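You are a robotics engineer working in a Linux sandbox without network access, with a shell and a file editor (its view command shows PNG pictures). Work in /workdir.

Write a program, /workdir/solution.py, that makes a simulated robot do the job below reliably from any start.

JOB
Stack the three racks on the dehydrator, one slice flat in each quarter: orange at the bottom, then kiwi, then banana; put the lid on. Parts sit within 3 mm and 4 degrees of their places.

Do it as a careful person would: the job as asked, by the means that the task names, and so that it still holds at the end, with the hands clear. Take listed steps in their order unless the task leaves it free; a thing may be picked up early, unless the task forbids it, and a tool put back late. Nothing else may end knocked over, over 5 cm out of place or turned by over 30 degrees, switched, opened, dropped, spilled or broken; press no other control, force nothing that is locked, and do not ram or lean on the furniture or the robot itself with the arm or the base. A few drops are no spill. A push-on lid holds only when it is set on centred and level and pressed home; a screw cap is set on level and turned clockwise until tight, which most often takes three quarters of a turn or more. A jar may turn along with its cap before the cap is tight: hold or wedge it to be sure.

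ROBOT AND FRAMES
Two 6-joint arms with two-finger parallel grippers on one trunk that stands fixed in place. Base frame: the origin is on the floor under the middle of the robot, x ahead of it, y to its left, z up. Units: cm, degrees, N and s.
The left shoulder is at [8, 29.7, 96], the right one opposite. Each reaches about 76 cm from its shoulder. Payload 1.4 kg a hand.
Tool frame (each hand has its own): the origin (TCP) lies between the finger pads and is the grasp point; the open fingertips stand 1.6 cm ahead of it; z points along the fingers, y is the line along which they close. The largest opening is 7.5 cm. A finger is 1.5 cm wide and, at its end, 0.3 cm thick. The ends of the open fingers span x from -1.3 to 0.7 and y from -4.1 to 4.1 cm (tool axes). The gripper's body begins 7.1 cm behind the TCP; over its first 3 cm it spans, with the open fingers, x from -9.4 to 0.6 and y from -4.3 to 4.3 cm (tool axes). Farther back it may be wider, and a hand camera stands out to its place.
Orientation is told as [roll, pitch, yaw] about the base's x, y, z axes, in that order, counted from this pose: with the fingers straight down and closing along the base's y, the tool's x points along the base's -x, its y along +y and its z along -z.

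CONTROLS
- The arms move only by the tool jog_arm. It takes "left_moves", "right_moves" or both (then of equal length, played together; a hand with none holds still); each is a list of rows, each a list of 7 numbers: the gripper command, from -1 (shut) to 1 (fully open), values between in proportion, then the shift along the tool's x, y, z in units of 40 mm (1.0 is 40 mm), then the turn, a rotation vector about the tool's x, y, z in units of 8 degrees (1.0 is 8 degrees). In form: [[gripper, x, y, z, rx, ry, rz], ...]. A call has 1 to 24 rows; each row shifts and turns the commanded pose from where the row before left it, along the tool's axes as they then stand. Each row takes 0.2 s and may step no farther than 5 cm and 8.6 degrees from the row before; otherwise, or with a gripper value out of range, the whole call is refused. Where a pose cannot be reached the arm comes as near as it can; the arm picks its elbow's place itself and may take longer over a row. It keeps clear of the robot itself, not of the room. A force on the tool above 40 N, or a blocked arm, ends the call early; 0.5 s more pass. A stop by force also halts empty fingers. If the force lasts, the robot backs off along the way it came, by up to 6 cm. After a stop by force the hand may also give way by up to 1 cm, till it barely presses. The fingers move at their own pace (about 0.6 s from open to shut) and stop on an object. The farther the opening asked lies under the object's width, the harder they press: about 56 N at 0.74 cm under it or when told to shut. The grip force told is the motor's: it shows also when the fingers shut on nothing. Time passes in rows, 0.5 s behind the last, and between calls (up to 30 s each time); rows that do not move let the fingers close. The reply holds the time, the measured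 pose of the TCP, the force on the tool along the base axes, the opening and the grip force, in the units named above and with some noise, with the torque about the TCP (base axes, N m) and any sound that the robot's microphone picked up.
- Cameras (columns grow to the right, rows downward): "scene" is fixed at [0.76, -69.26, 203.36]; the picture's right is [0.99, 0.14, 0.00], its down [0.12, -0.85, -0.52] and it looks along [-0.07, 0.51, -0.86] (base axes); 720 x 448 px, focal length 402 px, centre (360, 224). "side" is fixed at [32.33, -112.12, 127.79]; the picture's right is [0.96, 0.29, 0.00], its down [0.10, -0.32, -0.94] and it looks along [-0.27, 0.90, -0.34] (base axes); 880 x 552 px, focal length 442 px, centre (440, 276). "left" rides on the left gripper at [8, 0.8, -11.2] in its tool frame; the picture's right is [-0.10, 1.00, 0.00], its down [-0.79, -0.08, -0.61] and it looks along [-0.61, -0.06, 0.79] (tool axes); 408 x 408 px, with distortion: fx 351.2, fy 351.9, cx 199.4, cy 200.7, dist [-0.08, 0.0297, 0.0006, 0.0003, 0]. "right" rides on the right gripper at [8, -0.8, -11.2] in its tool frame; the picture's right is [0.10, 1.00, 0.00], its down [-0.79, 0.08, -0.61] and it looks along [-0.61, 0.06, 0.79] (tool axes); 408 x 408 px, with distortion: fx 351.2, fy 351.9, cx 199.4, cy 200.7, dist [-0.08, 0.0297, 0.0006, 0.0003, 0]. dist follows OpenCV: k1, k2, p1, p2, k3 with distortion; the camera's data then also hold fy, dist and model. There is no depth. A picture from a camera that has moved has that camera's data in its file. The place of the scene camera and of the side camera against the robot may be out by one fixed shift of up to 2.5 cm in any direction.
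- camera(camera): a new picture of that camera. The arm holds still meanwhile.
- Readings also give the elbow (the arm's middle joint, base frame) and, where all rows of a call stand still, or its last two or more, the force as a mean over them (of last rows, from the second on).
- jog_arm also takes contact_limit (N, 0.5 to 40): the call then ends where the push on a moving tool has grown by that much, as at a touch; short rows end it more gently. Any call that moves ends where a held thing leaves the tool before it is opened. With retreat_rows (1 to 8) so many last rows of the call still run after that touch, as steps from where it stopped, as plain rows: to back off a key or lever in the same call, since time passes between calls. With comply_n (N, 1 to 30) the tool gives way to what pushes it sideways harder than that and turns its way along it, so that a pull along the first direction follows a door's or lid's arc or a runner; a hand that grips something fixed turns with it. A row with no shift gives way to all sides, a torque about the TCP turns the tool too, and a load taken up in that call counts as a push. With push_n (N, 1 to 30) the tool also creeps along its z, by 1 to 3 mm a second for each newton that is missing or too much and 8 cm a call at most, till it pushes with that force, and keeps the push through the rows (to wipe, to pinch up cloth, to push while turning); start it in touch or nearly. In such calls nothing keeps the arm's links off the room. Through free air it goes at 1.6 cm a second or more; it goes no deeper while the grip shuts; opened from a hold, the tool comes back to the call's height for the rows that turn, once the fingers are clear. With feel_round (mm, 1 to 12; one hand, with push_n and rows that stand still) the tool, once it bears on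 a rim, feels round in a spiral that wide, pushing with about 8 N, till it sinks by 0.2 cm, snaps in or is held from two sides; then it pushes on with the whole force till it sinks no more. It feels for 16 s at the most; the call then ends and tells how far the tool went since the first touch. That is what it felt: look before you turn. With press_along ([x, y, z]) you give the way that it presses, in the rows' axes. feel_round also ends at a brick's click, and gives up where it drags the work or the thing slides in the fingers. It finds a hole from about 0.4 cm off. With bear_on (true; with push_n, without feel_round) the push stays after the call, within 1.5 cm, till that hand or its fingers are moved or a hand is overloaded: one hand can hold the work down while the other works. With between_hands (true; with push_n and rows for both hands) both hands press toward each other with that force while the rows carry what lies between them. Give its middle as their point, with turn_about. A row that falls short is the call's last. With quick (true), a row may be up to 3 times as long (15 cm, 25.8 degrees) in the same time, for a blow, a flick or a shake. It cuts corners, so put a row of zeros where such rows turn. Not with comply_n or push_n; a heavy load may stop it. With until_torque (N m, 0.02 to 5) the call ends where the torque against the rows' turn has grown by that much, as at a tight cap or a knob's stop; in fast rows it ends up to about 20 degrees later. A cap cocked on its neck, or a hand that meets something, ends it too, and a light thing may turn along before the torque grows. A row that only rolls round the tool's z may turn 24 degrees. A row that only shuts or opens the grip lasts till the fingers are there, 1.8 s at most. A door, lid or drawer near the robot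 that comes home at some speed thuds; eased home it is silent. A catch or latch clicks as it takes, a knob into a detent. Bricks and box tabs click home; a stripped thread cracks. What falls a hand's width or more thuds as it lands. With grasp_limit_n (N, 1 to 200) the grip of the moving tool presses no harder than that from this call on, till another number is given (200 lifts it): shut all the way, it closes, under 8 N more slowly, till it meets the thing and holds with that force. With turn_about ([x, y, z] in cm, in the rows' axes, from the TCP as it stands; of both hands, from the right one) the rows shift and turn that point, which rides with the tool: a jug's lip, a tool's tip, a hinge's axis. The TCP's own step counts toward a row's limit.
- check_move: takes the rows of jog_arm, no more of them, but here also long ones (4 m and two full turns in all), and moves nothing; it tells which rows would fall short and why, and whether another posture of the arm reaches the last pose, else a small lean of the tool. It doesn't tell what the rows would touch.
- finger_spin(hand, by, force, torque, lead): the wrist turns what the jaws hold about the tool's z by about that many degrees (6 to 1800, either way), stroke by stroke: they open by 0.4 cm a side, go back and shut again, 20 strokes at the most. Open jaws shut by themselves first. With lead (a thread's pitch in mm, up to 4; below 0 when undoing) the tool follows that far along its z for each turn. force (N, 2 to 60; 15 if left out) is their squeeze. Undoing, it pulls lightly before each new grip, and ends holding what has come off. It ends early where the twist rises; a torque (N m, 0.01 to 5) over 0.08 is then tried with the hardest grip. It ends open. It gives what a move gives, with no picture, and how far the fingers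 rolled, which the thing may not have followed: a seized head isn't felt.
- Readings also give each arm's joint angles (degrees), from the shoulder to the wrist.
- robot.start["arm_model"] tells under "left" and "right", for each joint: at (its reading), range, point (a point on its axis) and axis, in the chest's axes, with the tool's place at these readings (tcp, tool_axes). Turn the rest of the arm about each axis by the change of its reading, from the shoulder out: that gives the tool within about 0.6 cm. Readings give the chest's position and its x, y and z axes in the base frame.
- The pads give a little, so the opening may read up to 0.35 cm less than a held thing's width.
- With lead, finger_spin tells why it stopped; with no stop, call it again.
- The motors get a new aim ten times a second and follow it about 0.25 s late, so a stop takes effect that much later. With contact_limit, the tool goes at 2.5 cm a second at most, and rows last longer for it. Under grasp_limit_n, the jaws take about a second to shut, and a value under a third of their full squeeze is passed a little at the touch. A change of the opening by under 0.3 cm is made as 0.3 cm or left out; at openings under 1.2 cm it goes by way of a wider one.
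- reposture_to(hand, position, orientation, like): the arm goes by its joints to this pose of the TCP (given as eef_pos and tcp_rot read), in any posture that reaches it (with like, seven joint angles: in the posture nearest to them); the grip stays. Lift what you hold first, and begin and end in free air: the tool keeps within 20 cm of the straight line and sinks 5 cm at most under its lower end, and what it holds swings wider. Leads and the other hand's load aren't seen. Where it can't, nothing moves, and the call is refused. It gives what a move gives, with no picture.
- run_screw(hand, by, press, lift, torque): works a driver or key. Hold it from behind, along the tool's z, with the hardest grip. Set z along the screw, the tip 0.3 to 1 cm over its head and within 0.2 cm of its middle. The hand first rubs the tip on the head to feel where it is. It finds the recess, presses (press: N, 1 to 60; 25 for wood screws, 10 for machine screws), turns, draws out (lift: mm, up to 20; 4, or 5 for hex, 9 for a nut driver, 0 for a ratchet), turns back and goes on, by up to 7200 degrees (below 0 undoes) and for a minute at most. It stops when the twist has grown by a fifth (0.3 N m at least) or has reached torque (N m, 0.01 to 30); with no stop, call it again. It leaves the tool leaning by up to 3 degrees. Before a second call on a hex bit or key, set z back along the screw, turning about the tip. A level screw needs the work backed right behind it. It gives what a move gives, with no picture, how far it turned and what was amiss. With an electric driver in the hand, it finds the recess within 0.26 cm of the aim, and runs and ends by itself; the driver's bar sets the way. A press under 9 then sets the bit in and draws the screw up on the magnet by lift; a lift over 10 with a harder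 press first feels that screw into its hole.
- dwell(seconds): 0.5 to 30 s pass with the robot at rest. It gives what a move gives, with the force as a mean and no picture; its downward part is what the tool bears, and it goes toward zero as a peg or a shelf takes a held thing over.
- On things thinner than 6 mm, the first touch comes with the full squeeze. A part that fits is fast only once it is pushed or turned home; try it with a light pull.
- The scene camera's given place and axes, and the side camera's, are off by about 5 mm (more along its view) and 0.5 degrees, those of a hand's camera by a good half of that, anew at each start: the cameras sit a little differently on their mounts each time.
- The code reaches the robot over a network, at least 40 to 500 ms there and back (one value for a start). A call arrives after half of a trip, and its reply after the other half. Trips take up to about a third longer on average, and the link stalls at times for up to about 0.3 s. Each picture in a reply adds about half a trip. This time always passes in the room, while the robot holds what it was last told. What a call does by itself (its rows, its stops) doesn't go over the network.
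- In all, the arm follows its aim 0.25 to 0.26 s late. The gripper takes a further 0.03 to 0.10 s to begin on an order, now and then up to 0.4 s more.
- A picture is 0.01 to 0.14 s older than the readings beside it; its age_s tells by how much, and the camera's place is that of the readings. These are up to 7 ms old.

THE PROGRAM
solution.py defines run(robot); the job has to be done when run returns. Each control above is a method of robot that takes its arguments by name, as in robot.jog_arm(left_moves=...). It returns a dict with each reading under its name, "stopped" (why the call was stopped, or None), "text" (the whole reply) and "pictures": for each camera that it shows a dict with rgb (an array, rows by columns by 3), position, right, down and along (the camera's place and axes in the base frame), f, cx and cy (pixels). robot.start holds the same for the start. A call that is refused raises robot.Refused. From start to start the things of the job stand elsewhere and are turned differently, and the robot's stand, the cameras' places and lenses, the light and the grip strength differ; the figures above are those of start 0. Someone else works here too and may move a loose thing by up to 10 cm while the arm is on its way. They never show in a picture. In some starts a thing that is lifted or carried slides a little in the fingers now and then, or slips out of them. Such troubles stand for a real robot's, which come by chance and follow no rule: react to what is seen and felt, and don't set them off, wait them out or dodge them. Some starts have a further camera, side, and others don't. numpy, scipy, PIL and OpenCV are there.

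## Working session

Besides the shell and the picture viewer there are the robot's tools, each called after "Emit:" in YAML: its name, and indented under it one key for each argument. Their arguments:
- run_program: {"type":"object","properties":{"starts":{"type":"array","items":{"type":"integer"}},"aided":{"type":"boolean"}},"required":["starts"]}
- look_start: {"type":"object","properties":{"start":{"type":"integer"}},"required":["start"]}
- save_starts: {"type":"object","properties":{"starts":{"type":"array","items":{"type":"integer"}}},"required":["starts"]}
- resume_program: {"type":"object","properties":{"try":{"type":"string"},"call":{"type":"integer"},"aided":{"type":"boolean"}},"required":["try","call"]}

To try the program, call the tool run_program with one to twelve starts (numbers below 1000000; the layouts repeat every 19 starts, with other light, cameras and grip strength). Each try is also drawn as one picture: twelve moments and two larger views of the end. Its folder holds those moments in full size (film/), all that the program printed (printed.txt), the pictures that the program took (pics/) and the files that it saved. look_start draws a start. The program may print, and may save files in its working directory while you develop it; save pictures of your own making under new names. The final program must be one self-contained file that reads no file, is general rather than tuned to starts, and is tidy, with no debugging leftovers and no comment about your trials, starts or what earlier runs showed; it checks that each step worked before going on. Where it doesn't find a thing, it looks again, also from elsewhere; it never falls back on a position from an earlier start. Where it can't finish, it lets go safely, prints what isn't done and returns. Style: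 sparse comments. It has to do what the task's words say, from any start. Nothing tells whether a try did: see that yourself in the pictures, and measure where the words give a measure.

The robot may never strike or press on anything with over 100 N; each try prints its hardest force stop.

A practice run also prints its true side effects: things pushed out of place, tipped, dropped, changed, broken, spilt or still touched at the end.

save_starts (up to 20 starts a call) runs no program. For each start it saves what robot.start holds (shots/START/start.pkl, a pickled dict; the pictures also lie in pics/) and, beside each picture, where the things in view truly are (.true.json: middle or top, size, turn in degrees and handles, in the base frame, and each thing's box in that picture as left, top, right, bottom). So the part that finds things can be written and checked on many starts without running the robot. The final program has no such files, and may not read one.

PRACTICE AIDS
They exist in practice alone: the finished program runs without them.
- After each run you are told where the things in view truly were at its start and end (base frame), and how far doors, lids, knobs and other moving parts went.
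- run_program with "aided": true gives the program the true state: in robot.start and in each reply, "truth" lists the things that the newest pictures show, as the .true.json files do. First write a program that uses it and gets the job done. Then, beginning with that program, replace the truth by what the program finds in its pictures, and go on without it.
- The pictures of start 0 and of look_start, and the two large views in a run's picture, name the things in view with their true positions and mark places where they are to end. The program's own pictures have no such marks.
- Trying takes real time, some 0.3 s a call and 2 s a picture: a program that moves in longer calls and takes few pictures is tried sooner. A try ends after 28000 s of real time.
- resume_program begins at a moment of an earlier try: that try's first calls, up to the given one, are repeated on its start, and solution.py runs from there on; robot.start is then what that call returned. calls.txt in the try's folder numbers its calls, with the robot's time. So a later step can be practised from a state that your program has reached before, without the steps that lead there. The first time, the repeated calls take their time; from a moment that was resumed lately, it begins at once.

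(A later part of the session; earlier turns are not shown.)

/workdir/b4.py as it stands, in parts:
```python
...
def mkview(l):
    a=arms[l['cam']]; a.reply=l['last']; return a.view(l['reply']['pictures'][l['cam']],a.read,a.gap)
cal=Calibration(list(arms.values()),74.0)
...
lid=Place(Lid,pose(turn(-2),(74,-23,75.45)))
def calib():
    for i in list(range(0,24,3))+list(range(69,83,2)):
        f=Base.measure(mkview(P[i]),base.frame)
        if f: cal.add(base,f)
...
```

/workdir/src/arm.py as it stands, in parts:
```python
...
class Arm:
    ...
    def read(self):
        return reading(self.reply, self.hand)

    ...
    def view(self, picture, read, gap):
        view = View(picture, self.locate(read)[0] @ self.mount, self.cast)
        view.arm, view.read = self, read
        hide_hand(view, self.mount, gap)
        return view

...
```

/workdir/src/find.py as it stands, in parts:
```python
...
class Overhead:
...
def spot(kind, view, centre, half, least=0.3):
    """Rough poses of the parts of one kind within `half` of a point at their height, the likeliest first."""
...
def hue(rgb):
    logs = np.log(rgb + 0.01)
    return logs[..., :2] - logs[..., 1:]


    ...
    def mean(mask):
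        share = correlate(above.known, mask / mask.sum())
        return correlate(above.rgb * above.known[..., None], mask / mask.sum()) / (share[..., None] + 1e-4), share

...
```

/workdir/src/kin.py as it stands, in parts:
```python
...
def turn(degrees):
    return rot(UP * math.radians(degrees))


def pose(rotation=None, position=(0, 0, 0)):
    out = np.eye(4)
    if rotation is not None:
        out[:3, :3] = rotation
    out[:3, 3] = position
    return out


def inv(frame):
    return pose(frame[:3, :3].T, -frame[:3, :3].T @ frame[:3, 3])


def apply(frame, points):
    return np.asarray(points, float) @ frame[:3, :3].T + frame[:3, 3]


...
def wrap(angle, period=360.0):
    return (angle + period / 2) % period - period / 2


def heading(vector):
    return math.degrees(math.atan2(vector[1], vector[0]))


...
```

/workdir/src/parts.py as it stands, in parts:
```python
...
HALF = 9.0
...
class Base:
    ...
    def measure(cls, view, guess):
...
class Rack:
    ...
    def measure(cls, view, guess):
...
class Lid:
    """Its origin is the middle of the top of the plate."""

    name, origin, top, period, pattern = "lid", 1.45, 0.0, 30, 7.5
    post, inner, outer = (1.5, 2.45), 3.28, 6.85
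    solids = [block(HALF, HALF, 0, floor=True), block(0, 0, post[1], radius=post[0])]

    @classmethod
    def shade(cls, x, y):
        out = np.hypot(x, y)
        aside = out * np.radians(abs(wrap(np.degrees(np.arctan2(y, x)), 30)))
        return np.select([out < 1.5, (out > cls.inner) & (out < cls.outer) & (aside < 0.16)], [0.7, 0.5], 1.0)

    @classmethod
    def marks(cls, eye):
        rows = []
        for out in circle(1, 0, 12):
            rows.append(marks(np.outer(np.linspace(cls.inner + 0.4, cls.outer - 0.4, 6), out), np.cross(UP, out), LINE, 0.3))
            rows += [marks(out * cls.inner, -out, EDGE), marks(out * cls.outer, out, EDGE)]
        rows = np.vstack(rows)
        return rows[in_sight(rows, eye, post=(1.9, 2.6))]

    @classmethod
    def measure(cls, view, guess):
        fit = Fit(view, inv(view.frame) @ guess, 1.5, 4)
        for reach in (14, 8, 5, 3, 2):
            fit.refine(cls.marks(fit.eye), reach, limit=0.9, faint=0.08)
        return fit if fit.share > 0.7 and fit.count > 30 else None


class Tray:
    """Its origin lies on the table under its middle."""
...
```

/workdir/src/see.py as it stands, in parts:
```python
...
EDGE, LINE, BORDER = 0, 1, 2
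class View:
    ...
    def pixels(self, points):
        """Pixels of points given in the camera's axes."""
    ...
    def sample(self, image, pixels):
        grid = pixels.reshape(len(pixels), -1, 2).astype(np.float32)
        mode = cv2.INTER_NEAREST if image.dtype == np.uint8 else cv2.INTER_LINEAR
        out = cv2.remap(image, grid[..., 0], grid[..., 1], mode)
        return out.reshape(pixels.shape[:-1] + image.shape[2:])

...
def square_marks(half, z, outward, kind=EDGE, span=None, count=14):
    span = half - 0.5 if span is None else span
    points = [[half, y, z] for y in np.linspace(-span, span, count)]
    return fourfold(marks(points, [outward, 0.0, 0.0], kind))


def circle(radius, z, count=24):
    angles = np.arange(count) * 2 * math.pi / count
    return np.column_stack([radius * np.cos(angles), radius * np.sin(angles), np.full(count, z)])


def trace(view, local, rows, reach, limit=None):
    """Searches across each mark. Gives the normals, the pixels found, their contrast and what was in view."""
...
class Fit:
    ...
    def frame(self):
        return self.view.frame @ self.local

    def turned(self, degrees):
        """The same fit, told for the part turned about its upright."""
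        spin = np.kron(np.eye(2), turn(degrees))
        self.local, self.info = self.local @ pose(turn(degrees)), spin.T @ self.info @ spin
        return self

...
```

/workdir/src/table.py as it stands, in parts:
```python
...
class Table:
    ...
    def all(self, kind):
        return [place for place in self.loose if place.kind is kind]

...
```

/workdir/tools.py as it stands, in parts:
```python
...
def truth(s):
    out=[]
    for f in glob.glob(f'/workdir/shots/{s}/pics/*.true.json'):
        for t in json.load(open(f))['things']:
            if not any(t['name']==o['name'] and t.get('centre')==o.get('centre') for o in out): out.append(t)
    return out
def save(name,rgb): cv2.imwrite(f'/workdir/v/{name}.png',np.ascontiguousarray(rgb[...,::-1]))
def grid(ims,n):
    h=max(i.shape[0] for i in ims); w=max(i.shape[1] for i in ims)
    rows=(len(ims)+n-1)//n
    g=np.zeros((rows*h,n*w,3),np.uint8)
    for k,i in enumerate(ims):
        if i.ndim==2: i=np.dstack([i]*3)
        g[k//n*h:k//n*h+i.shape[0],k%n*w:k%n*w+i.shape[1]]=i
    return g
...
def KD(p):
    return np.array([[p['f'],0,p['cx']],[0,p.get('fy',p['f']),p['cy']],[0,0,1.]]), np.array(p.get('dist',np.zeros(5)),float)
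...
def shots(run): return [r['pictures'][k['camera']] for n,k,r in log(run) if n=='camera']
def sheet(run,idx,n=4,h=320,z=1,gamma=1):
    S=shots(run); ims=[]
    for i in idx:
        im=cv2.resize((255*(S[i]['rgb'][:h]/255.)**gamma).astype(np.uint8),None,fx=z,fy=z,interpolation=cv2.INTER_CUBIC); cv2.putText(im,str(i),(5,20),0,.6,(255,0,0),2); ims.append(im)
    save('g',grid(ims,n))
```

View /workdir/start0/pics/000_scene.png

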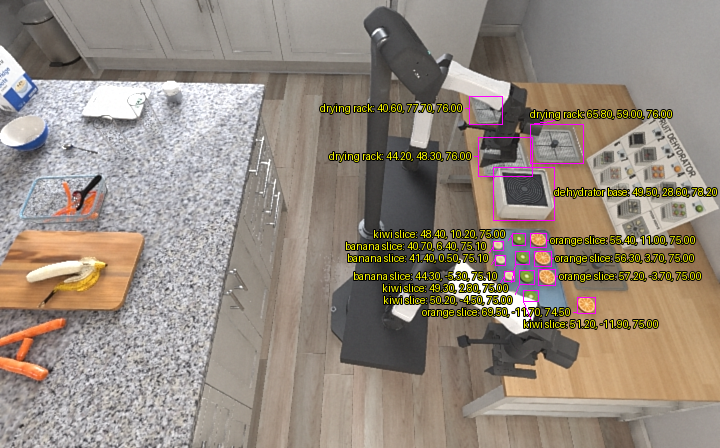

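View /workdir/start0/pics/000_side.png

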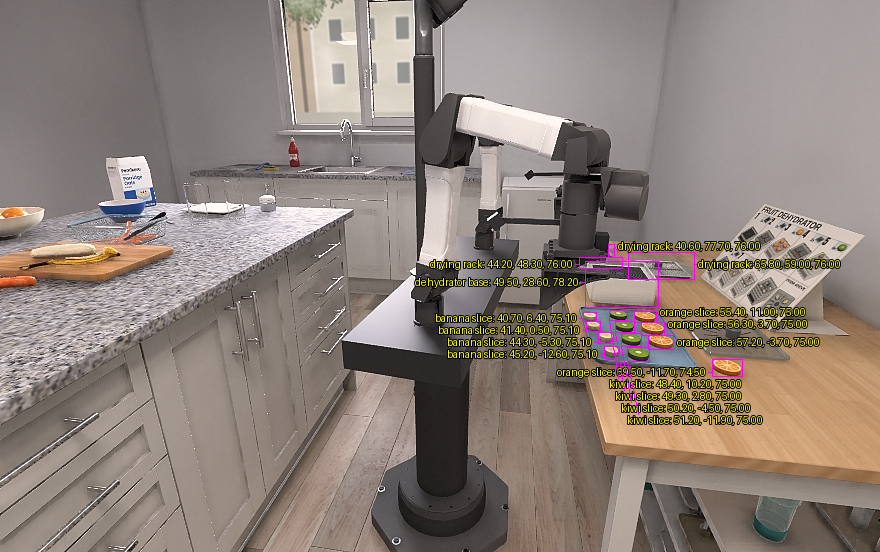

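```bash
cd /workdir && ls runs shots start0/pics shots/0/pics && python -c "
from tools import *
for t in truth(0): print({k:v for k,v in t.items() if k!='box'})
" && cat runs/007_start2/notes.txt | grep -v ' pic ' | head -60
```

```text
runs:
002_start14
003_start1
004_start1
005_start14
006_start1
007_start12
007_start2

shots:
0
1
10
11
12
13
14
15
16
17
18
2
3
4
5
6
7
8
9

shots/0/pics:
000_left.json
000_left.png
000_left.true.json
000_right.json
000_right.png
000_right.true.json
000_scene.json
000_scene.png
000_scene.true.json
000_side.json
000_side.png
000_side.true.json

start0/pics:
000_left.json
000_left.png
000_right.json
000_right.png
000_scene.json
000_scene.png
000_side.json
000_side.png
{'name': 'dehydrator base', 'centre': [49.5, 28.6, 78.2], 'size': [18.0, 18.0, 8.5], 'yaw': 95.0, 'tilt': 0, 'foot_top_z': [74.0, 82.5]}
{'name': 'drying rack', 'centre': [44.2, 48.3, 76.0], 'size': [18.0, 18.0, 4.0], 'yaw': -81.0, 'tilt': 0, 'foot_top_z': [74.0, 78.0]}
{'name': 'orange slice', 'centre': [55.4, 11.0, 75.0], 'size': [5.5, 5.5, 1.1], 'yaw': 97.0, 'tilt': 0, 'foot_top_z': [74.5, 75.6]}
{'name': 'orange slice', 'centre': [56.3, 3.7, 75.0], 'size': [5.5, 5.5, 1.1], 'yaw': 147.0, 'tilt': 0, 'foot_top_z': [74.5, 75.6]}
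{'name': 'orange slice', 'centre': [57.2, -3.7, 75.0], 'size': [5.5, 5.5, 1.1], 'yaw': -163.0, 'tilt': 0, 'foot_top_z': [74.5, 75.6]}
{'name': 'orange slice', 'centre': [69.5, -11.7, 74.5], 'size': [5.5, 5.5, 1.1], 'yaw': -106.0, 'tilt': 0, 'foot_top_z': [74.0, 75.1]}
{'name': 'drying rack', 'centre': [65.8, 59.0, 76.0], 'size': [18.0, 18.0, 4.0], 'yaw': -84.0, 'tilt': 0, 'foot_top_z': [74.0, 78.0]}
{'name': 'kiwi slice', 'centre': [48.4, 10.2, 75.0], 'size': [4.6, 4.6, 1.1], 'yaw': 97.0, 'tilt': 0, 'foot_top_z': [74.5, 75.6]}
{'name': 'kiwi slice', 'centre': [49.3, 2.8, 75.0], 'size': [4.6, 4.6, 1.1], 'yaw': 147.0, 'tilt': 0, 'foot_top_z': [74.5, 75.6]}
{'name': 'kiwi slice', 'centre': [50.2, -4.5, 75.0], 'size': [4.6, 4.6, 1.1], 'yaw': -163.0, 'tilt': 0, 'foot_top_z': [74.5, 75.6]}
{'name': 'kiwi slice', 'centre': [51.2, -11.9, 75.0], 'size': [4.6, 4.6, 1.1], 'yaw': -113.0, 'tilt': 0, 'foot_top_z': [74.5, 75.6]}
{'name': 'drying rack', 'centre': [40.6, 77.7, 76.0], 'size': [18.0, 18.0, 4.0], 'yaw': -77.0, 'tilt': 0, 'foot_top_z': [74.0, 78.0]}
{'name': 'banana slice', 'centre': [40.7, 6.4, 75.1], 'size': [3.3, 3.3, 1.3], 'yaw': 14.0, 'tilt': 0, 'foot_top_z': [74.5, 75.8]}
{'name': 'banana slice', 'centre': [41.4, 0.5, 75.1], 'size': [3.3, 3.3, 1.3], 'yaw': 44.0, 'tilt': 0, 'foot_top_z': [74.5, 75.8]}
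{'name': 'banana slice', 'centre': [44.3, -5.3, 75.1], 'size': [3.3, 3.3, 1.3], 'yaw': -163.0, 'tilt': 0, 'foot_top_z': [74.5, 75.8]}
{'name': 'banana slice', 'centre': [45.2, -12.6, 75.1], 'size': [3.3, 3.3, 1.3], 'yaw': -113.0, 'tilt': 0, 'foot_top_z': [74.5, 75.8]}
[0 0] mount left 0.69 [0.69 0.01 0.02]
[0 0] mount right 0.88 [-0.44  0.28  0.55]
[4 9] base left 0.91 179 [-0.3  0.7 -0.8 -1.  -0.3 -0. ]
[6 11] base left 0.89 168 [-0.1 -1.2  1.  -0.4  0.2 -0.4]
[8 16] base left 1.00 202 [-0.8 -2.8 -1.2  0.1  0.2  0.3]
[10 19] base left 0.74 138 [-0.8 -0.7 -1.2  0.2 -0.5  0.2]
[10 19] mount left 0.89 [0.69 0.01 0.09]
[30 44] found rack 0.56 1.00 463 [39.03 68.7  74.34] 1.18
[30 44] found rack 0.66 1.00 722 [19.71 57.8  74.55] 1.27
[33 56] doubt rack 0.54 [11.19 71.38 74.44] False
[36 66] doubt rack 0.53 [77.15 21.51 74.33] False
[40 78] doubt rack 0.52 [ 67.65 -24.4   74.33] False
[43 88] doubt rack 0.49 [ 6.2  88.52 74.44] False
[45 91] doubt rack 0.47 [18.7  83.27 74.44] False
[47 96] doubt rack 0.45 [79.3  72.39 74.33] False
[52 113] base right 0.94 144 [15.2  1.9 22.5  3.9 -2.6 -1.4]
[54 115] base right 0.95 177 [-0.3  1.  -0.3  0.1 -0.   0.1]
[56 117] base right 0.93 159 [-0.2 -2.1  2.   0.1  0.1 -0.4]
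[58 120] base right 0.94 167 [-1.   2.   0.5  0.  -0.   0.2]
[58 120] mount right 0.88 [-0.43  0.28  0.56]
[70 136] found lid 0.64 1.00 52 [77.2  21.97 74.57] 0.26
[70 136] tray [49.59 14.52 74.18] 31.33 (22.7383975982666, 31.40108299255371)
[70 136] END dehydrator [36.98 40.66 81.51] 41.69 7.33
[70 136] END rack [38.94 68.28 74.58] 38.90 0.40
[70 136] END rack [19.76 57.24 74.58] 27.42 0.40
[70 136] END lid [77.16 21.87 75.63] 0.36 1.45
[70 136] END kiwi [43.19 23.57 75.78] 0.00 1.60
[70 136] END banana [38.22 20.4  75.98] 0.00 1.80
[70 136] END orange [49.3  27.22 75.78] 0.00 1.60
[70 136] END orange [61.25  8.29 75.78] 0.00 1.60
[70 136] END orange [57.41 14.62 75.78] 0.00 1.60
[70 136] END kiwi [55.13  4.64 75.78] 0.00 1.60
[70 136] END banana [49.64  1.42 75.98] 0.00 1.80
[70 136] END orange [53.12 20.95 75.78] 0.00 1.60
[70 136] END kiwi [47.24 17.24 75.78] 0.00 1.60
[70 136] END kiwi [50.82 10.87 75.78] 0.00 1.60
[70 136] END banana [42.21 14.02 75.98] 0.00 1.80
[70 136] END banana [45.74  7.88 75.98] 0.00 1.80
```

```bash
cd /workdir && cat runs/006_start1/notes.txt | grep -v ' pic ' | cut -c1-260 | sed -n 1,45p; cat runs/006_start1/printed.txt | head -30; ls runs/006_start1 runs/007_start2
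```

```text
[0 0] mount left 0.86 [ 0.34 -0.57  0.24]
[0 0] mount right 0.94 [ 0.1   0.22 -0.  ]
[0 0] base truth {'name': 'dehydrator base', 'centre': [50.6, 27.7, 78.2], 'size': [18.0, 18.0, 8.5], 'yaw': -89.0, 'tilt': 0, 'foot_top_z': [74.0, 82.5]}
[2 3] base left 0.91 175 [ 8.9 -1.1  1.1 -2.4 -3.6 -2.1]
[4 6] base left 0.77 142 [-1.4 -3.6  3.5  0.6  0.6  0.2]
[6 11] base left 0.94 189 [-2.7 -3.3 -4.9  0.7  0.4  0.3]
[8 15] base left 0.62 115 [-1.3 -1.9 -1.2  0.3 -0.5 -0. ]
[8 15] mount left 0.91 [ 0.36 -0.54  0.21]
[10 18] rack 0.96 [-14.    4.6   8.4   0.9  -1.3   2. ]
[12 22] rack 0.90 [-17.7   0.6  12.3   0.6  -0.3   0.3]
[14 26] rack 0.98 [-15.9   9.9   5.    0.3  -0.6   0.8]
[17 30] hover 0.88 [ 0.7  1.7 -0.5  0.4 -0.8  0.5] [([48.6, 51.5, 76.0], -94.0, 0, [74.0, 78.0]), ([72.8, 58.5, 76.0], -177.0, 0, [74.0, 78.0]), ([49.1, 74.2, 76.0], -15.0, 0, [74.0, 78.0])]
[18 32] pre tool [45.54 51.25 79.09] aim-read [-1.1  1.4  1.4 -0.1  0.  -0.4] F [-0.8, -0.6, 0.8] gap 5.52 0.10
[22 37] settled tool [45.51 51.37 78.9 ] aim-read [-0.6  0.9  0.3 -0.2 -0.1 -0.3] F [0.7, 1.1, 0.1] gap 5.52 0.10
[23 39] down tool [45.97 51.64 77.06] aim-read [-1.9  0.7  1.3 -0.1 -0.3 -0.2] F [-1.9, -0.8, 0.4] gap 5.52 0.00
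[27 44] settled tool [46.44 51.77 77.2 ] aim-read [-0.2  0.3 -0.5 -0.2 -0.1 -0.1] F [-2.0, -0.4, 0.2] gap 5.52 0.10
[28 46] gripped tool [46.34 51.75 77.23] aim-read [-1.   0.   0.1 -0.3 -0.3 -0.1] F [-0.7, -0.8, 0.6] gap 2.52 27.40
[29 48] lifted tool [46.22 51.66 79.88] aim-read [-3.8  0.3 -2.6 -0.3 -0.6 -0.1] F [-0.6, 0.1, -1.4] gap 2.52 27.40
[30 48] held 0.84 456 [-0.4 -0.   1.5  0.2  0.  -0. ] est [46.35 51.83 77.6 ] [([48.3, 51.7, 78.7], -94.0, 0, [76.6, 80.8]), ([72.8, 58.5, 76.0], -177.0, 0, [74.0, 78.0]), ([49.1, 74.2, 76.0], -15.0, 0, [74.0, 78.0])]
[36 59] above tool [48.96 27.89 86.41] aim-read [-0.8  0.9  0.4 -0.1 -0.   0.1] F [0.6, 0.5, -0.2] gap 2.52 27.40
[37 59] above [ 1.1 -0.4 19.6  0.4 -0.2  0.4] [([50.8, 27.8, 85.3], -89.0, 2, [83.0, 87.7]), ([72.8, 58.5, 76.0], -177.0, 0, [74.0, 78.0]), ([49.1, 74.2, 76.0], -15.0, 0, [74.0, 78.0])]
[38 63] STOP stopped in row 9 (left hand): the force on the tool changed by as much as was asked; the commanded pose now lies on the row's line, as far along as the tool got
[38 63] touch tool [48.89 27.97 84.84] aim-read [0. 0. 0. 0. 0. 0.] F [0.3, 0.2, 3.4] gap 2.52 27.60
[38 63] time: 62.6
left_eef_pos: [50.61, 27.72, 84.78]
left_tcp_rot: [-2.3, -21.8, 30.5]
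left_ft_force: [0.3, 0.2, 3.4]
left_ft_torque: [-0.01, 0.03, -0.01]
left_finger_gap: 2.52
left_grasp_force: 27.6
left_joint angles: [3.7, 33.6, 0.0, 91.4, 35.4, 100.1, 32.0]
left_elbow: [22.6, 28.9, 118.0]
right_eef_pos: [29.69, -39.8, 98.73]
right_tcp_rot: [-0.5, 0.5, -0.2]
right_ft_force: [0.0, 0.2, -0.4]
right_ft_torque: [0.03, -0.01, -0.02]
right_finger_gap: 7.52
right_grasp_force: 0.3
right_joint angles: [-18.9, 5.8, 0.0, 96.9, 77.6, 90.6, -18.7]
right_elbow: [10.42, -31.5, 122.29]
left joints allow a turn ab
[39 64] rest tool [48.89 27.97 84.84] aim-read [ 0.   0.   0.   0.1 -0.  -0. ] F [-1.1, -0.3, 2.2] gap 2.52 27.30
[40 64] down [-0.  -0.8  4.9  1.  -0.8  0.2] slid [-0.6 -1.5  1.1  0.6 -0.7 -0. ] [([50.7, 27.8, 83.8], -89.0, 0, [81.8, 85.8]), ([72.8, 58.5, 76.0], -177.0, 0, [74.0, 78.0]), ([49.1, 74.2, 76.0], -15.0, 0, [74.0, 78.0])]
[41 66] opened tool [48.92 27.99 84.85] aim-read [ 0.4 -0.  -0.   0.   0.   0. ] F [-0.5, 0.2, 0.0] gap 5.52 0.00
[44 70] RESULT [0, 0] [-0.3  1.6  4.6  0.4 -0.1  0. ] [([50.7, 27.8, 83.8], -89.0, 0, [81.8, 85.8]), ([72.8, 58.5, 76.0], -177.0, 0, [74.0, 78.0]), ([49.1, 74.2, 76.0], -15.0, 0, [74.0, 78.0])] [([50.6, 27.7, 78.2], -89.0, 0, [74.0, 82.5])]
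runs/006_start1:
calls.txt
film
film.png
log.pkl
notes.txt
pics
printed.txt
solution.py

runs/007_start2:
calls.txt
film
film.png
found.pkl
log.pkl
notes.txt
pics
printed.txt
solution.py
```

```bash
cd /workdir && python -c "
from tools import *
import math
for s in range(19):
    T=truth(s)
    L=np.array([6,30.]);R=np.array([6,-30.])
    def d(t): 
        c=np.array(t['centre'][:2]); return '(%.0f,%.0f|L%.0f R%.0f)'%(c[0],c[1],np.linalg.norm(c-L),np.linalg.norm(c-R))
    b=[t for t in T if 'base' in t['name']]
    print(s,'base',[d(t)+'y%.0f'%t['yaw'] for t in b],'racks',' '.join(d(t) for t in T if 'rack' in t['name']),'lid',[d(t) for t in T if 'lid' in t['name']], 'other',set(t['name'] for t in T)-{'dehydrator base','drying rack','orange slice','kiwi slice','banana slice'})
    for f in ('orange','kiwi','banana'):
        print('    ',f,' '.join('%.0f/%.0f'%(np.linalg.norm(np.array(t['centre'][:2])-L),np.linalg.norm(np.array(t['centre'][:2])-R)) for t in T if f in t['name']),end='')
    print()
"
```

```text
0 base ['(50,29|L44 R73)y95'] racks (44,48|L42 R87) (66,59|L66 R107) (41,78|L59 R113) lid [] other set()
     orange 53/64 57/61 61/58 76/66     kiwi 47/58 51/54 56/51 62/49     banana 42/50 46/47 52/46 58/43
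1 base ['(51,28|L45 R73)y-89'] racks (49,52|L48 R92) (73,58|L73 R111) (49,74|L62 R113) lid [] other set()
     orange 54/64 57/59 61/55 65/52     kiwi 48/59 51/54 55/49 60/45     banana 42/55 46/49 50/44 56/40
2 base ['(38,41|L34 R78)y-48'] racks (21,57|L31 R89) (40,68|L51 R104) (10,80|L50 R110) lid [] other set()
     orange 45/72 49/70 55/69 60/68     kiwi 39/66 44/63 50/62 56/61     banana 35/60 41/58 47/56 53/55
3 base ['(56,10|L54 R64)y179'] racks (49,34|L43 R77) (72,35|L66 R93) (54,61|L57 R102) lid [] other set()
     orange 63/55 68/52 73/51 78/50     kiwi 58/48 63/45 68/44 74/43     banana 53/43 59/40 65/38 71/35
4 base ['(49,18|L45 R65)y-115'] racks (57,41|L52 R88) (77,29|L71 R92) (75,58|L75 R112) lid [] other set()
     orange 47/50 48/43 50/36 53/29     kiwi 40/48 41/41 44/34 47/27     banana 32/47 35/40 38/33 42/25
5 base ['(44,38|L39 R78)y-112'] racks (47,61|L51 R100) (70,64|L73 R114) (49,85|L70 R123) lid [] other set()
     orange 41/64 42/58 44/52 58/51     kiwi 34/61 35/55 38/48 42/42     banana 28/59 29/52 32/45 37/39
6 base ['(54,19|L49 R68)y-82'] racks (48,41|L43 R82) (72,44|L68 R99) (47,63|L52 R101) lid [] other set()
     orange 59/60 63/57 67/54 73/53     kiwi 53/54 57/50 62/48 68/46     banana 48/49 53/45 58/42 64/40
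7 base ['(55,19|L50 R70)y-98'] racks (53,42|L49 R86) (77,43|L72 R102) (59,64|L64 R108) lid [] other set()
     orange 57/60 59/55 63/51 75/55     kiwi 50/55 53/50 57/45 61/41     banana 43/53 46/47 52/40 57/36
8 base ['(40,38|L35 R76)y-96'] racks (42,61|L48 R98) (65,58|L65 R106) (53,89|L75 R128) lid [] other set()
     orange 43/65 45/59 47/53 51/48     kiwi 36/61 38/55 41/49 45/43     banana 30/59 32/52 33/46 41/39
9 base ['(40,40|L36 R78)y-90'] racks (43,60|L48 R98) (65,63|L67 R110) (45,81|L64 R118) lid [] other set()
     orange 41/65 42/58 45/52 48/46     kiwi 34/62 36/55 38/48 42/42     banana 28/60 30/53 33/46 37/39
10 base ['(55,8|L54 R62)y-81'] racks (49,34|L43 R77) (72,32|L66 R91) (52,58|L54 R100) lid [] other set()
     orange 63/53 67/51 73/49 78/48     kiwi 57/47 62/44 68/42 73/41     banana 53/42 58/36 64/36 68/35
11 base ['(36,37|L31 R73)y-103'] racks (36,61|L43 R96) (60,63|L63 R107) (40,82|L62 R117) lid [] other set()
     orange 34/60 36/54 40/47 44/41     kiwi 28/57 30/51 34/44 39/37     banana 21/54 25/49 29/42 35/35
12 base ['(57,3|L58 R60)y-93'] racks (55,24|L49 R73) (77,26|L71 R90) (56,49|L53 R93) lid [] other set()
     orange 69/54 74/52 79/52 85/52     kiwi 64/47 69/45 75/45 81/45     banana 60/39 65/37 71/39 77/39
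13 base ['(41,37|L36 R76)y-99'] racks (41,58|L45 R95) (63,64|L66 R110) (44,79|L62 R115) lid [] other set()
     orange 42/64 44/58 47/53 52/48     kiwi 35/61 37/54 41/48 45/43     banana 29/58 32/51 36/45 41/39
14 base ['(55,12|L52 R64)y1'] racks (51,35|L45 R79) (75,35|L69 R95) (56,55|L56 R98) lid ['(74,-23|L86 R68)'] other {'dehydrator lid'}
     orange 64/51 69/48 73/46     kiwi 54/49 59/45 63/41 69/39     banana 49/45 54/40 59/36 65/33
15 base ['(52,30|L46 R76)y-96'] racks (50,52|L49 R93) (72,53|L70 R106) (50,72|L61 R112) lid [] other set()
     orange 52/65 55/60 59/56 63/53     kiwi 46/60 49/55 53/50 58/46     banana 39/54 44/50 48/45 53/41
16 base ['(50,30|L44 R74)y88'] racks (48,50|L47 R91) (70,56|L69 R107) (48,76|L62 R114) lid [] other set()
     orange 52/67 55/62 59/58 63/55     kiwi 46/61 49/57 53/52 58/49     banana 39/55 44/52 49/47 52/44
17 base ['(54,22|L49 R70)y-106'] racks (54,43|L50 R87) (78,41|L73 R101) (64,73|L72 R118) lid [] other set()
     orange 58/62 60/58 64/53 68/50     kiwi 51/58 54/52 58/48 62/44     banana 45/54 47/46 53/41 57/36
18 base ['(54,17|L49 R67)y-93'] racks (52,42|L48 R86) (74,40|L69 R98) (52,64|L58 R105) lid [] other set()
     orange 60/61 63/57 67/54 72/52     kiwi 53/56 57/51 62/48 67/45     banana 48/51 52/46 57/43 63/40
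```

```bash
cd /workdir && cat b14.py | head -40; grep -n "lid" runs/007_start12/notes.txt; grep -i "lid" runs/007_start*/printed.txt | head; grep -c pic runs/007_start2/notes.txt; python -c "
from tools import *
sheet((7,2),range(4,20),n=4,h=330)
"
```

```text
from b4 import *
calib(); import copy
F=[]
for i in range(83,99):
    v=mkview(P[i]); c=spot(Lid,v,lid.centre+[0,0,cal.table-74],5)
    f=Lid.measure(v,c[0][1]) if c else None
    if f: F.append(f.turned(-30*round((heading(f.frame[:3,0])+2)/30)))
print(len(F),np.array([f.share for f in F]))
for sc in (.94,.96,.97,.98,1.0,1.02):
    line=[]
    for h in (1.1,1.45,1.8):
        c2=Calibration(cal.arms,cal.table); pl=Place(Lid,F[0].frame,h); b=Place(Base,base.frame); c2.places=[b,pl]; c2.sightings=[(b,*s[1:]) for s in cal.sightings]
        for f in F:
            l=f.local.copy(); l[:3,3]*=sc; c2.sightings.append((pl,f.view.arm,f.view.read,l,np.linalg.inv(f.info+f.prior)))
        c2.solve(); c2.solve(); cost=sum(((a.errors/Arm.SPREAD)**2).sum() for a in c2.arms)
        for s in c2.sightings: m,_,n=c2.compare(*s); cost+=25*np.log1p(m@np.linalg.solve(n,m)/25)
        line.append(round(cost))
    print(sc,line)
41:[52 74] found lid 0.72 1.00 75 [ 80.25 -35.62  73.03] 0.91
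47:[52 74] END lid [ 80.63 -35.3   74.38] 23.27 1.45
30
```

View /workdir/v/g.png

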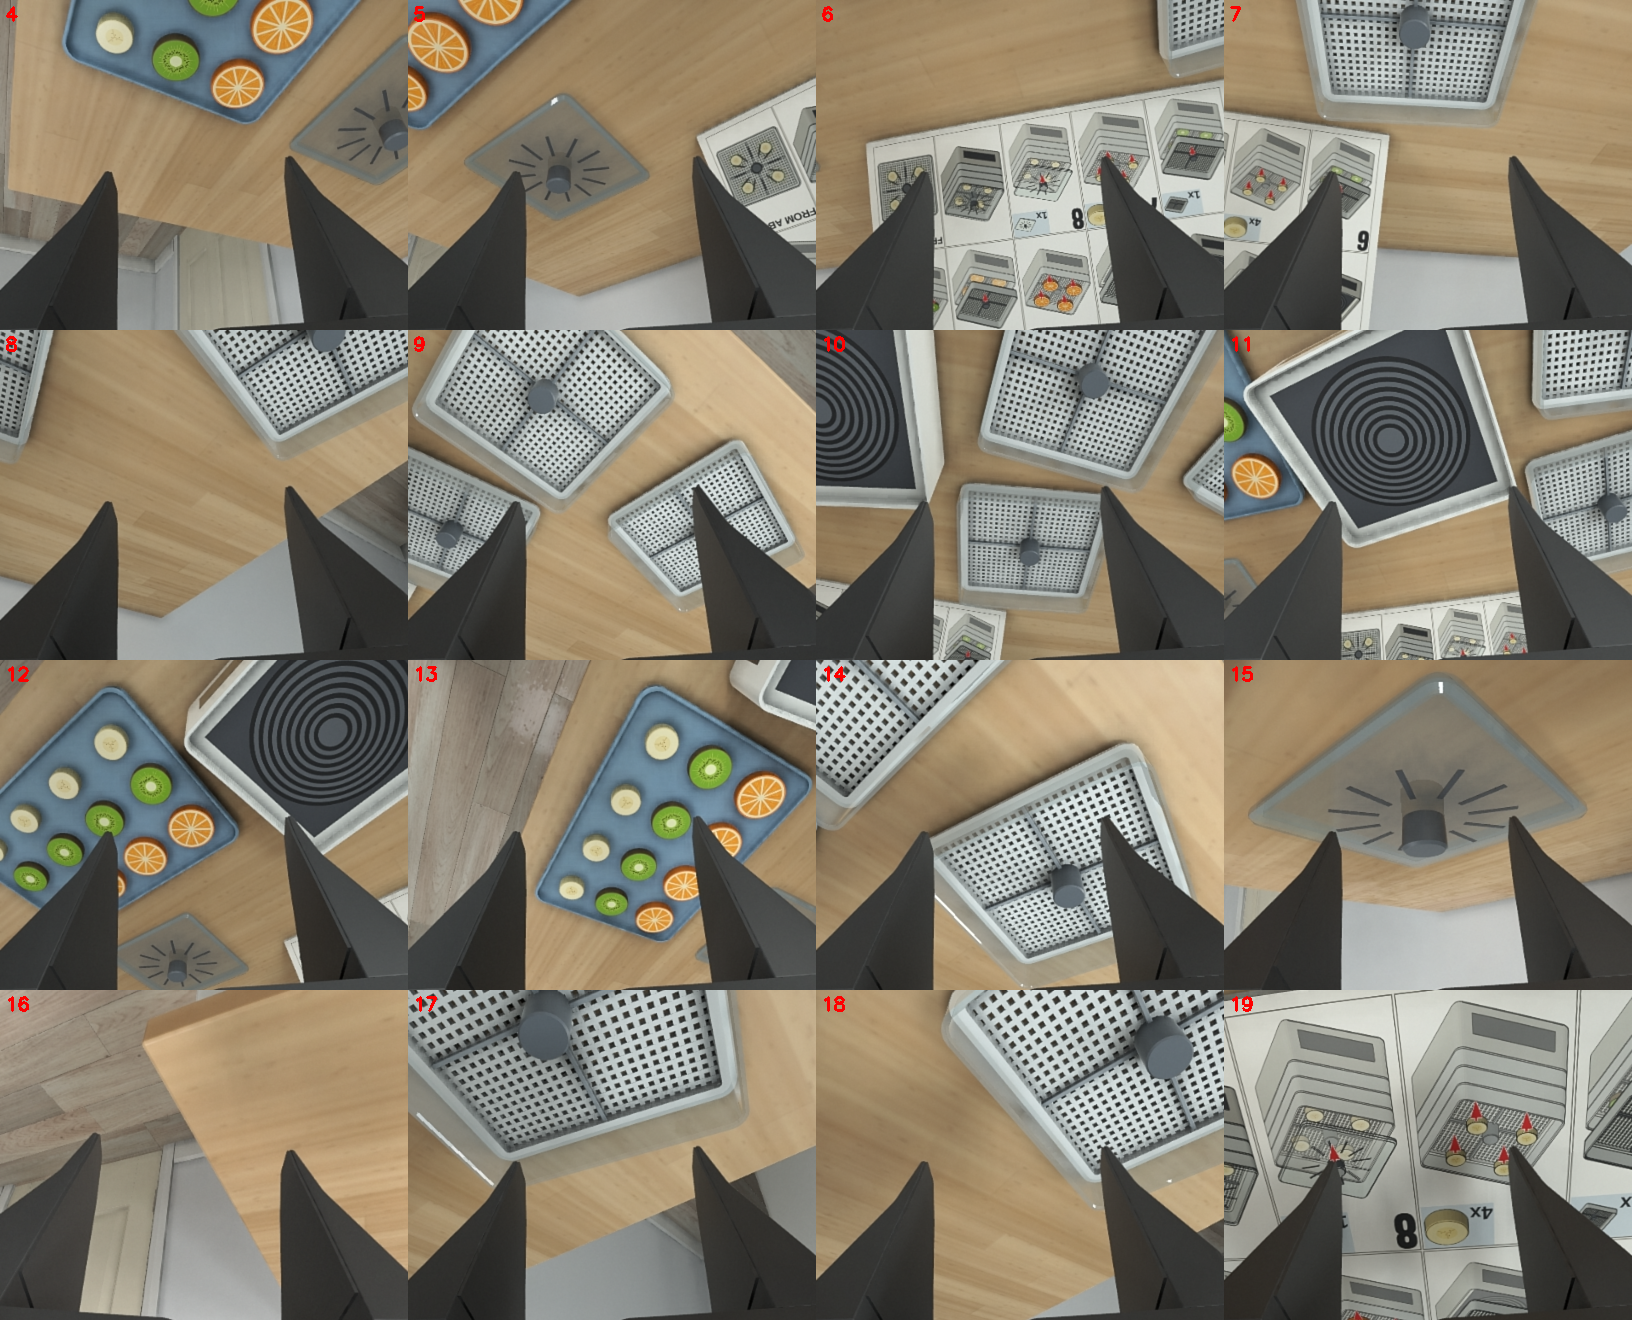

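```bash
cd /workdir && python - <<'E'
import re
p='src/parts.py'; s=open(p).read()
s=s.replace("post, inner, outer = (1.5, 2.45), 3.28, 6.85","post, inner, outer = (1.46, 2.4), 3.18, 6.65")
s=s.replace("""        return fit if fit.share > 0.7 and fit.count > 30 else None


class Tray""","""        if fit.share < 0.7 or fit.count < 30:
            return None

        def outline(degrees):
            rim = square_marks(HALF - 0.1, 0, 1, BORDER, span=8, count=17)
            contrast, visible = trace(view, fit.local @ pose(turn(degrees)), rim, 3)[2:]
            return np.minimum(contrast, 0.12).sum() / (visible.sum() + 10)

        fit.lead = [outline(d) for d in (0, 30, -30)]
        return fit.turned(max((0, 30, -30), key=outline))


class Tray""")
open(p,'w').write(s)
E
cat b4.py | head -30
cat > b15.py <<'E'
from b4 import *
calib()
for i in range(83,99):
    v=mkview(P[i]); c=spot(Lid,v,lid.centre+[0,0,cal.table-74],5)
    f=Lid.measure(v,c[0][1]) if c else None
    if f: print(i,np.array(f.lead)*10,round(wrap(heading(f.frame[:3,0]),90),1),f.share,f.count,f.frame[:3,3])
    else: print(i,None,len(c))
print(lid.yaw)
E
python b15.py
```

```text
from tools import *
import time
def note(*a): pass
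G=lib('kin','see','models','parts','find','arm','room','table'); G['note']=note; globals().update(G)
LOGS=pickle.load(open('runs/005_start14/log.pkl','rb')); P=[l for l in LOGS if l['what']=='pic']
class R: start=LOGS[0]['reply']
arms={h:Arm(R,h) for h in ('left','right')}
for h,a in arms.items():
    ps=[l['reply']['pictures'][h] for l in P[:99] if l['cam']==h]; a.mount,q=find_mount(ps[-30:][::5],a.mount,7.5)
def mkview(l):
    a=arms[l['cam']]; a.reply=l['last']; return a.view(l['reply']['pictures'][l['cam']],a.read,a.gap)
cal=Calibration(list(arms.values()),74.0)
base=Place(Base,pose(turn(1),(55,11.9,81.33))); racks=[Place(Rack,pose(turn(a),(x,y,74.4))) for a,x,y in ((-8,50.8,35),(-9,56.1,54.7),(-9,74.9,34.9))]
lid=Place(Lid,pose(turn(-2),(74,-23,75.45)))
def calib():
    for i in list(range(0,24,3))+list(range(69,83,2)):
        f=Base.measure(mkview(P[i]),base.frame)
        if f: cal.add(base,f)
if __name__=='__main__':
  calib(); rng=np.random.default_rng(0)
  for idx,pl in ((range(24,42),racks[0]),(range(42,60),racks[1]),(range(60,67),racks[2])):
    out=[]
    for i in idx:
        t=time.time(); f=pl.kind.measure(mkview(P[i]),pl.frame@pose(turn(rng.uniform(-7,7)),[*rng.uniform(-4,4,2),rng.uniform(-.5,.5)])); t=time.time()-t
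        if f is None: out.append('--'); continue
        m=twist_between(pl.frame,f.frame); out.append('%.2f/%.3f/%.0f(%.0f %.0f)'%(f.share,*f.lead,*(m[:2]*10)))
        if pl not in cal.places: cal.add(pl,f)
    print(pl.kind.name,' '.join(out),'t',round(t,2))
83 [0.56 0.52 0.78] -1.5 1.0 78 [ 73.26 -23.19  75.6 ]
84 [0.37 0.39 0.64] -1.5 1.0 82 [ 73.69 -22.89  75.81]
85 [0.44 0.46 0.71] -1.9 1.0 82 [ 73.28 -23.42  75.75]
86 [0.6  0.47 0.81] -1.9 1.0 74 [ 73.26 -23.25  75.89]
87 [0.42 0.4  0.75] -1.9 1.0 78 [ 73.3  -23.51  75.7 ]
88 [0.41 0.41 0.72] -1.9 1.0 78 [ 73.28 -23.47  75.86]
89 [0.76 0.48 0.55] -1.5 1.0 76 [ 73.23 -23.18  75.74]
90 [0.42 0.4  0.68] -1.7 1.0 70 [ 73.68 -23.    75.99]
91 [0.43 0.48 0.71] -1.7 1.0 79 [ 73.29 -23.32  75.78]
92 [0.41 0.38 0.72] -1.3 1.0 77 [ 73.84 -22.72  76.09]
93 [0.72 0.53 0.46] -1.9 1.0 73 [ 73.26 -23.29  75.9 ]
94 [0.71 0.52 0.47] -2.0 1.0 73 [ 73.26 -23.46  75.9 ]
95 [0.5  0.43 0.7 ] -1.9 1.0 78 [ 73.19 -23.38  75.77]
96 [0.6  0.52 0.75] -1.8 1.0 74 [ 73.2  -23.15  75.95]
97 [0.74 0.41 0.46] -1.6 1.0 71 [ 73.59 -22.97  75.84]
98 [0.38 0.39 0.66] -1.7 1.0 76 [ 73.54 -23.18  75.95]
-2.0
```

```bash
cd /workdir && python - <<'E'
p='src/parts.py'; s=open(p).read()
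old=s[s.index("        def outline(degrees):"):s.index("        fit.lead = [outline")]
new='''        def outline(degrees):
            bands = np.array([square_marks(half, 0, 1, span=8, count=33)[:, :3] for half in (8.5, 10.2)])
            spots = view.pixels(apply(fit.local @ pose(turn(degrees)), bands))
            inside, outside = hue(view.sample(view.rgb, spots) / 255)
            steps = (outside - inside)[view.sample(view.free, spots).all(axis=0)]
            return np.linalg.norm(steps.sum(axis=0)) / (len(steps) + 10)

'''
s=s.replace(old,new); open(p,'w').write(s)
E
python b15.py
```

```text
83 [0.45 0.42 1.64] -1.5 1.0 78 [ 73.26 -23.19  75.6 ]
84 [0.44 0.57 2.1 ] -1.5 1.0 82 [ 73.69 -22.89  75.81]
85 [0.59 0.57 2.2 ] -1.9 1.0 82 [ 73.28 -23.42  75.75]
86 [0.76 0.55 1.28] -1.9 1.0 74 [ 73.26 -23.25  75.89]
87 [0.54 0.5  2.1 ] -1.9 1.0 78 [ 73.3  -23.51  75.7 ]
88 [0.54 0.47 2.07] -1.9 1.0 78 [ 73.28 -23.47  75.86]
89 [1.41 0.59 0.43] -1.5 1.0 76 [ 73.23 -23.18  75.74]
90 [0.5  0.47 2.05] -1.7 1.0 70 [ 73.68 -23.    75.99]
91 [0.42 0.5  1.84] -1.7 1.0 79 [ 73.29 -23.32  75.78]
92 [0.53 0.5  2.15] -1.3 1.0 77 [ 73.84 -22.72  76.09]
93 [1.35 0.56 0.71] -1.9 1.0 73 [ 73.26 -23.29  75.9 ]
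94 [1.3  0.53 0.71] -2.0 1.0 73 [ 73.26 -23.46  75.9 ]
95 [0.68 0.46 1.61] -1.9 1.0 78 [ 73.19 -23.38  75.77]
96 [0.56 0.49 1.44] -1.8 1.0 74 [ 73.2  -23.15  75.95]
97 [2.12 0.54 0.39] -1.6 1.0 71 [ 73.59 -22.97  75.84]
98 [0.47 0.49 2.08] -1.7 1.0 76 [ 73.54 -23.18  75.95]
-2.0
```

```bash
cd /workdir && ls v | head -50; python -c "
from tools import *
S=shots((7,2))
a=cv2.resize(S[5]['rgb'][60:260,270:408][::-1,::-1],None,fx=5,fy=5,interpolation=cv2.INTER_CUBIC)
b=cv2.resize(S[19]['rgb'][:260][::-1,::-1],None,fx=2.6,fy=2.6,interpolation=cv2.INTER_CUBIC)
save('g',grid([a,b],2))
"
```

```text
all.txt
e1.png
e2.png
g.png
lay.png
lefts.png
s0.png
s0side.png
scenes_a.png
scenes_b.png
scenes_c.png
sides.png
```

View /workdir/v/g.png

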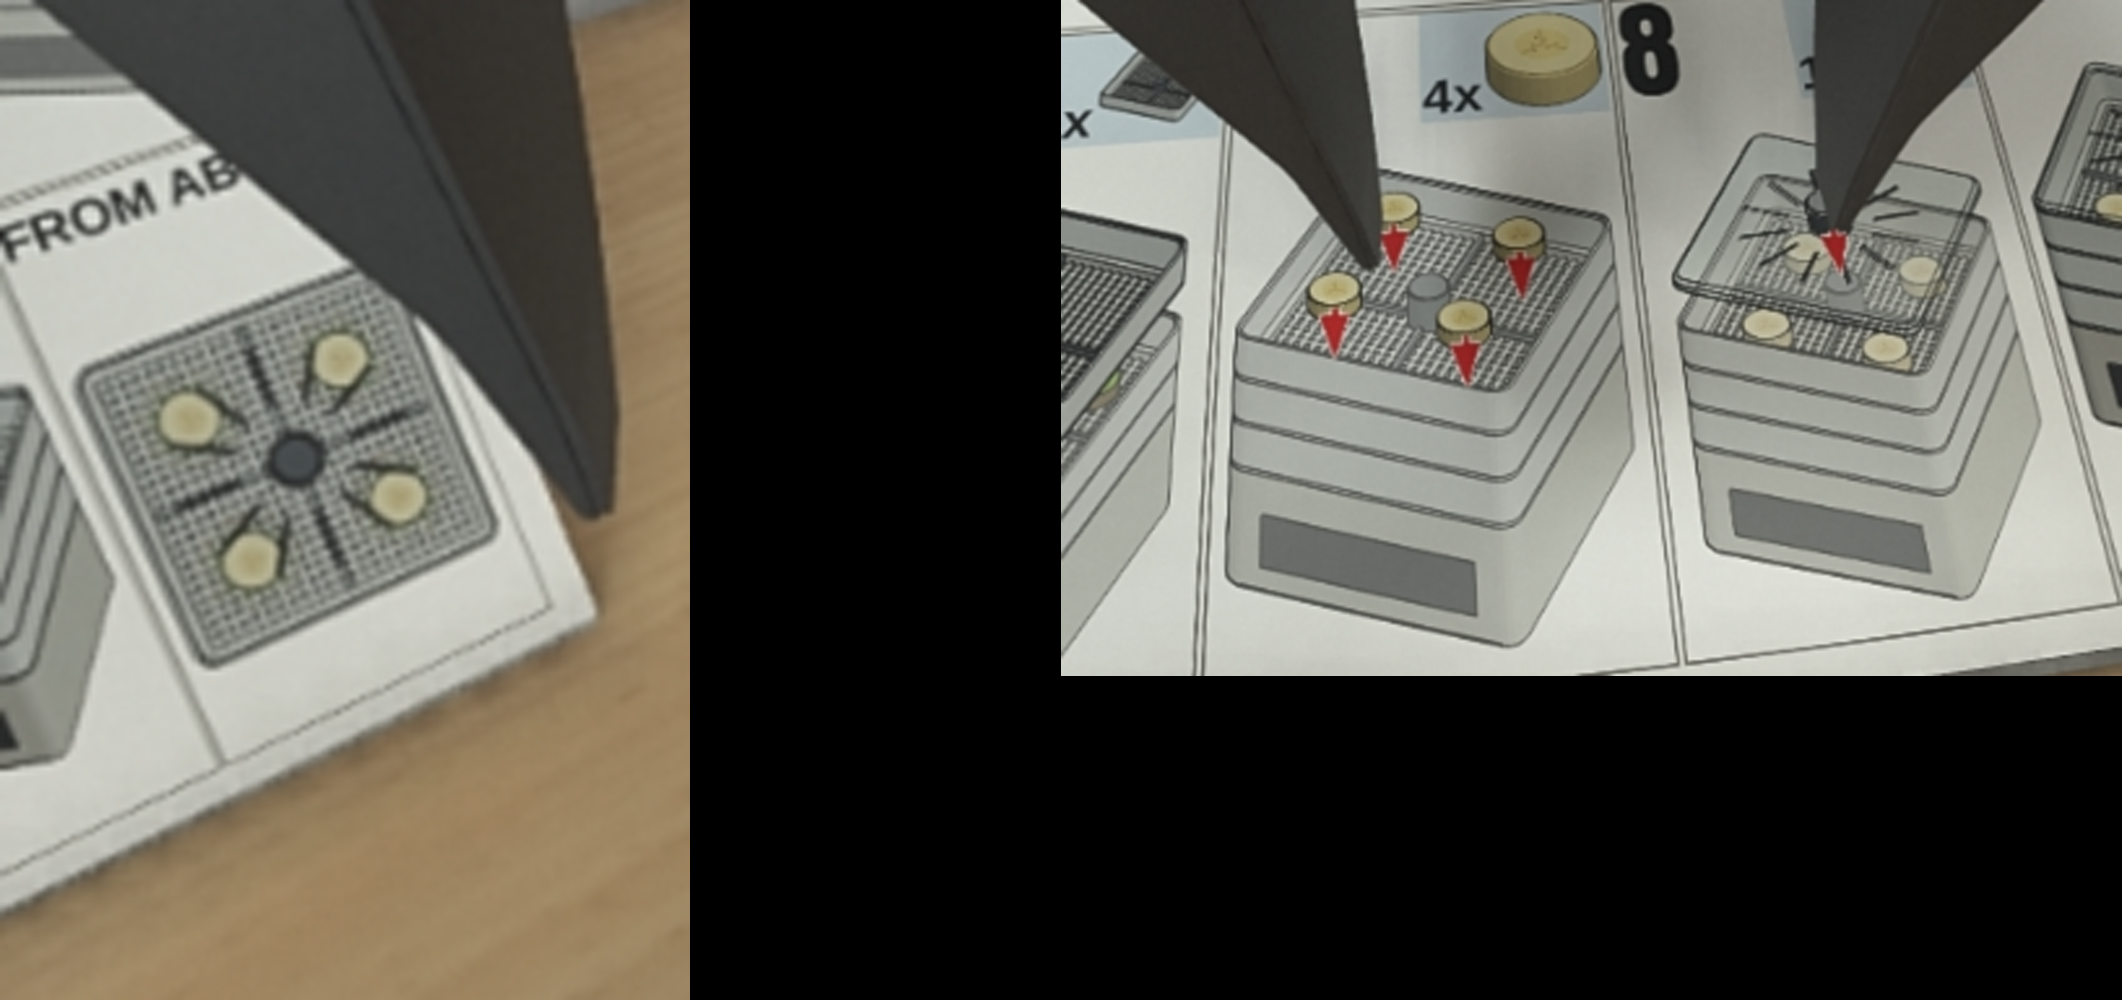

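```bash
cd /workdir && cat > b16.py <<'E'
from tools import *
S=shots((7,2)); p=S[5]; K,D=KD(p)
im=cv2.undistort(p['rgb'],K,D)
big=cv2.resize(im,None,fx=5,fy=5,interpolation=cv2.INTER_CUBIC).astype(np.float32)
sl=np.array([(188,419),(340,360),(398,497),(251,560)],float)
uv=np.stack([408-(sl[:,0]+.5)/5-.5,260-(sl[:,1]+.5)/5-.5],1)
und=cv2.undistortPoints(uv[:,None],K,D,P=K)[:,0]
dst=np.array([(-1,-1),(1,-1),(1,1),(-1,1)],np.float32)*172+400
for it in range(3):
    H=cv2.getPerspectiveTransform(und.astype(np.float32),dst); r=cv2.warpPerspective(im,H,(800,800),flags=cv2.INTER_CUBIC)
    y=(r[...,0].astype(float)-r[...,2])>28; new=[]
    for d in dst:
        m=np.zeros((800,800),np.uint8); cv2.circle(m,tuple(map(int,d)),85,1,-1); new.append(np.argwhere(y&(m>0)).mean(0)[::-1]); a=(y&(m>0)).sum()
    und=cv2.perspectiveTransform(np.array(new,np.float32)[None],np.linalg.inv(H))[0]
print(np.sqrt(a/np.pi))
g=r.mean(2)
for name,pr in (('x',g[70:140,80:720].mean(0)),('y',g[80:720,70:140].mean(1)),('x2',g[660:730,80:720].mean(0))):
    f=np.abs(np.fft.rfft((pr-pr.mean())*np.hanning(len(pr)),16384)); k=np.arange(len(f)); f[k<16384/40]=0; per=16384/f.argmax(); print(name,per,172/per*.7)
for name,pr in (('x',g[300:350].mean(0)),('y',g[:,450:500].mean(1))):
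    e=pr[:80].argmin(),720+pr[720:].argmin(); print(e,172/((e[1]-e[0])/2)*9)
save('g',r)
E
python b16.py
```

```text
50.37426339567835
x 27.959044368600683 4.306298828125
y 27.816638370118845 4.3283447265624995
x2 27.769491525423728 4.335693359375
(np.int64(51), np.int64(750)) 4.429184549356224
(np.int64(51), np.int64(748)) 4.4418938307030125
```

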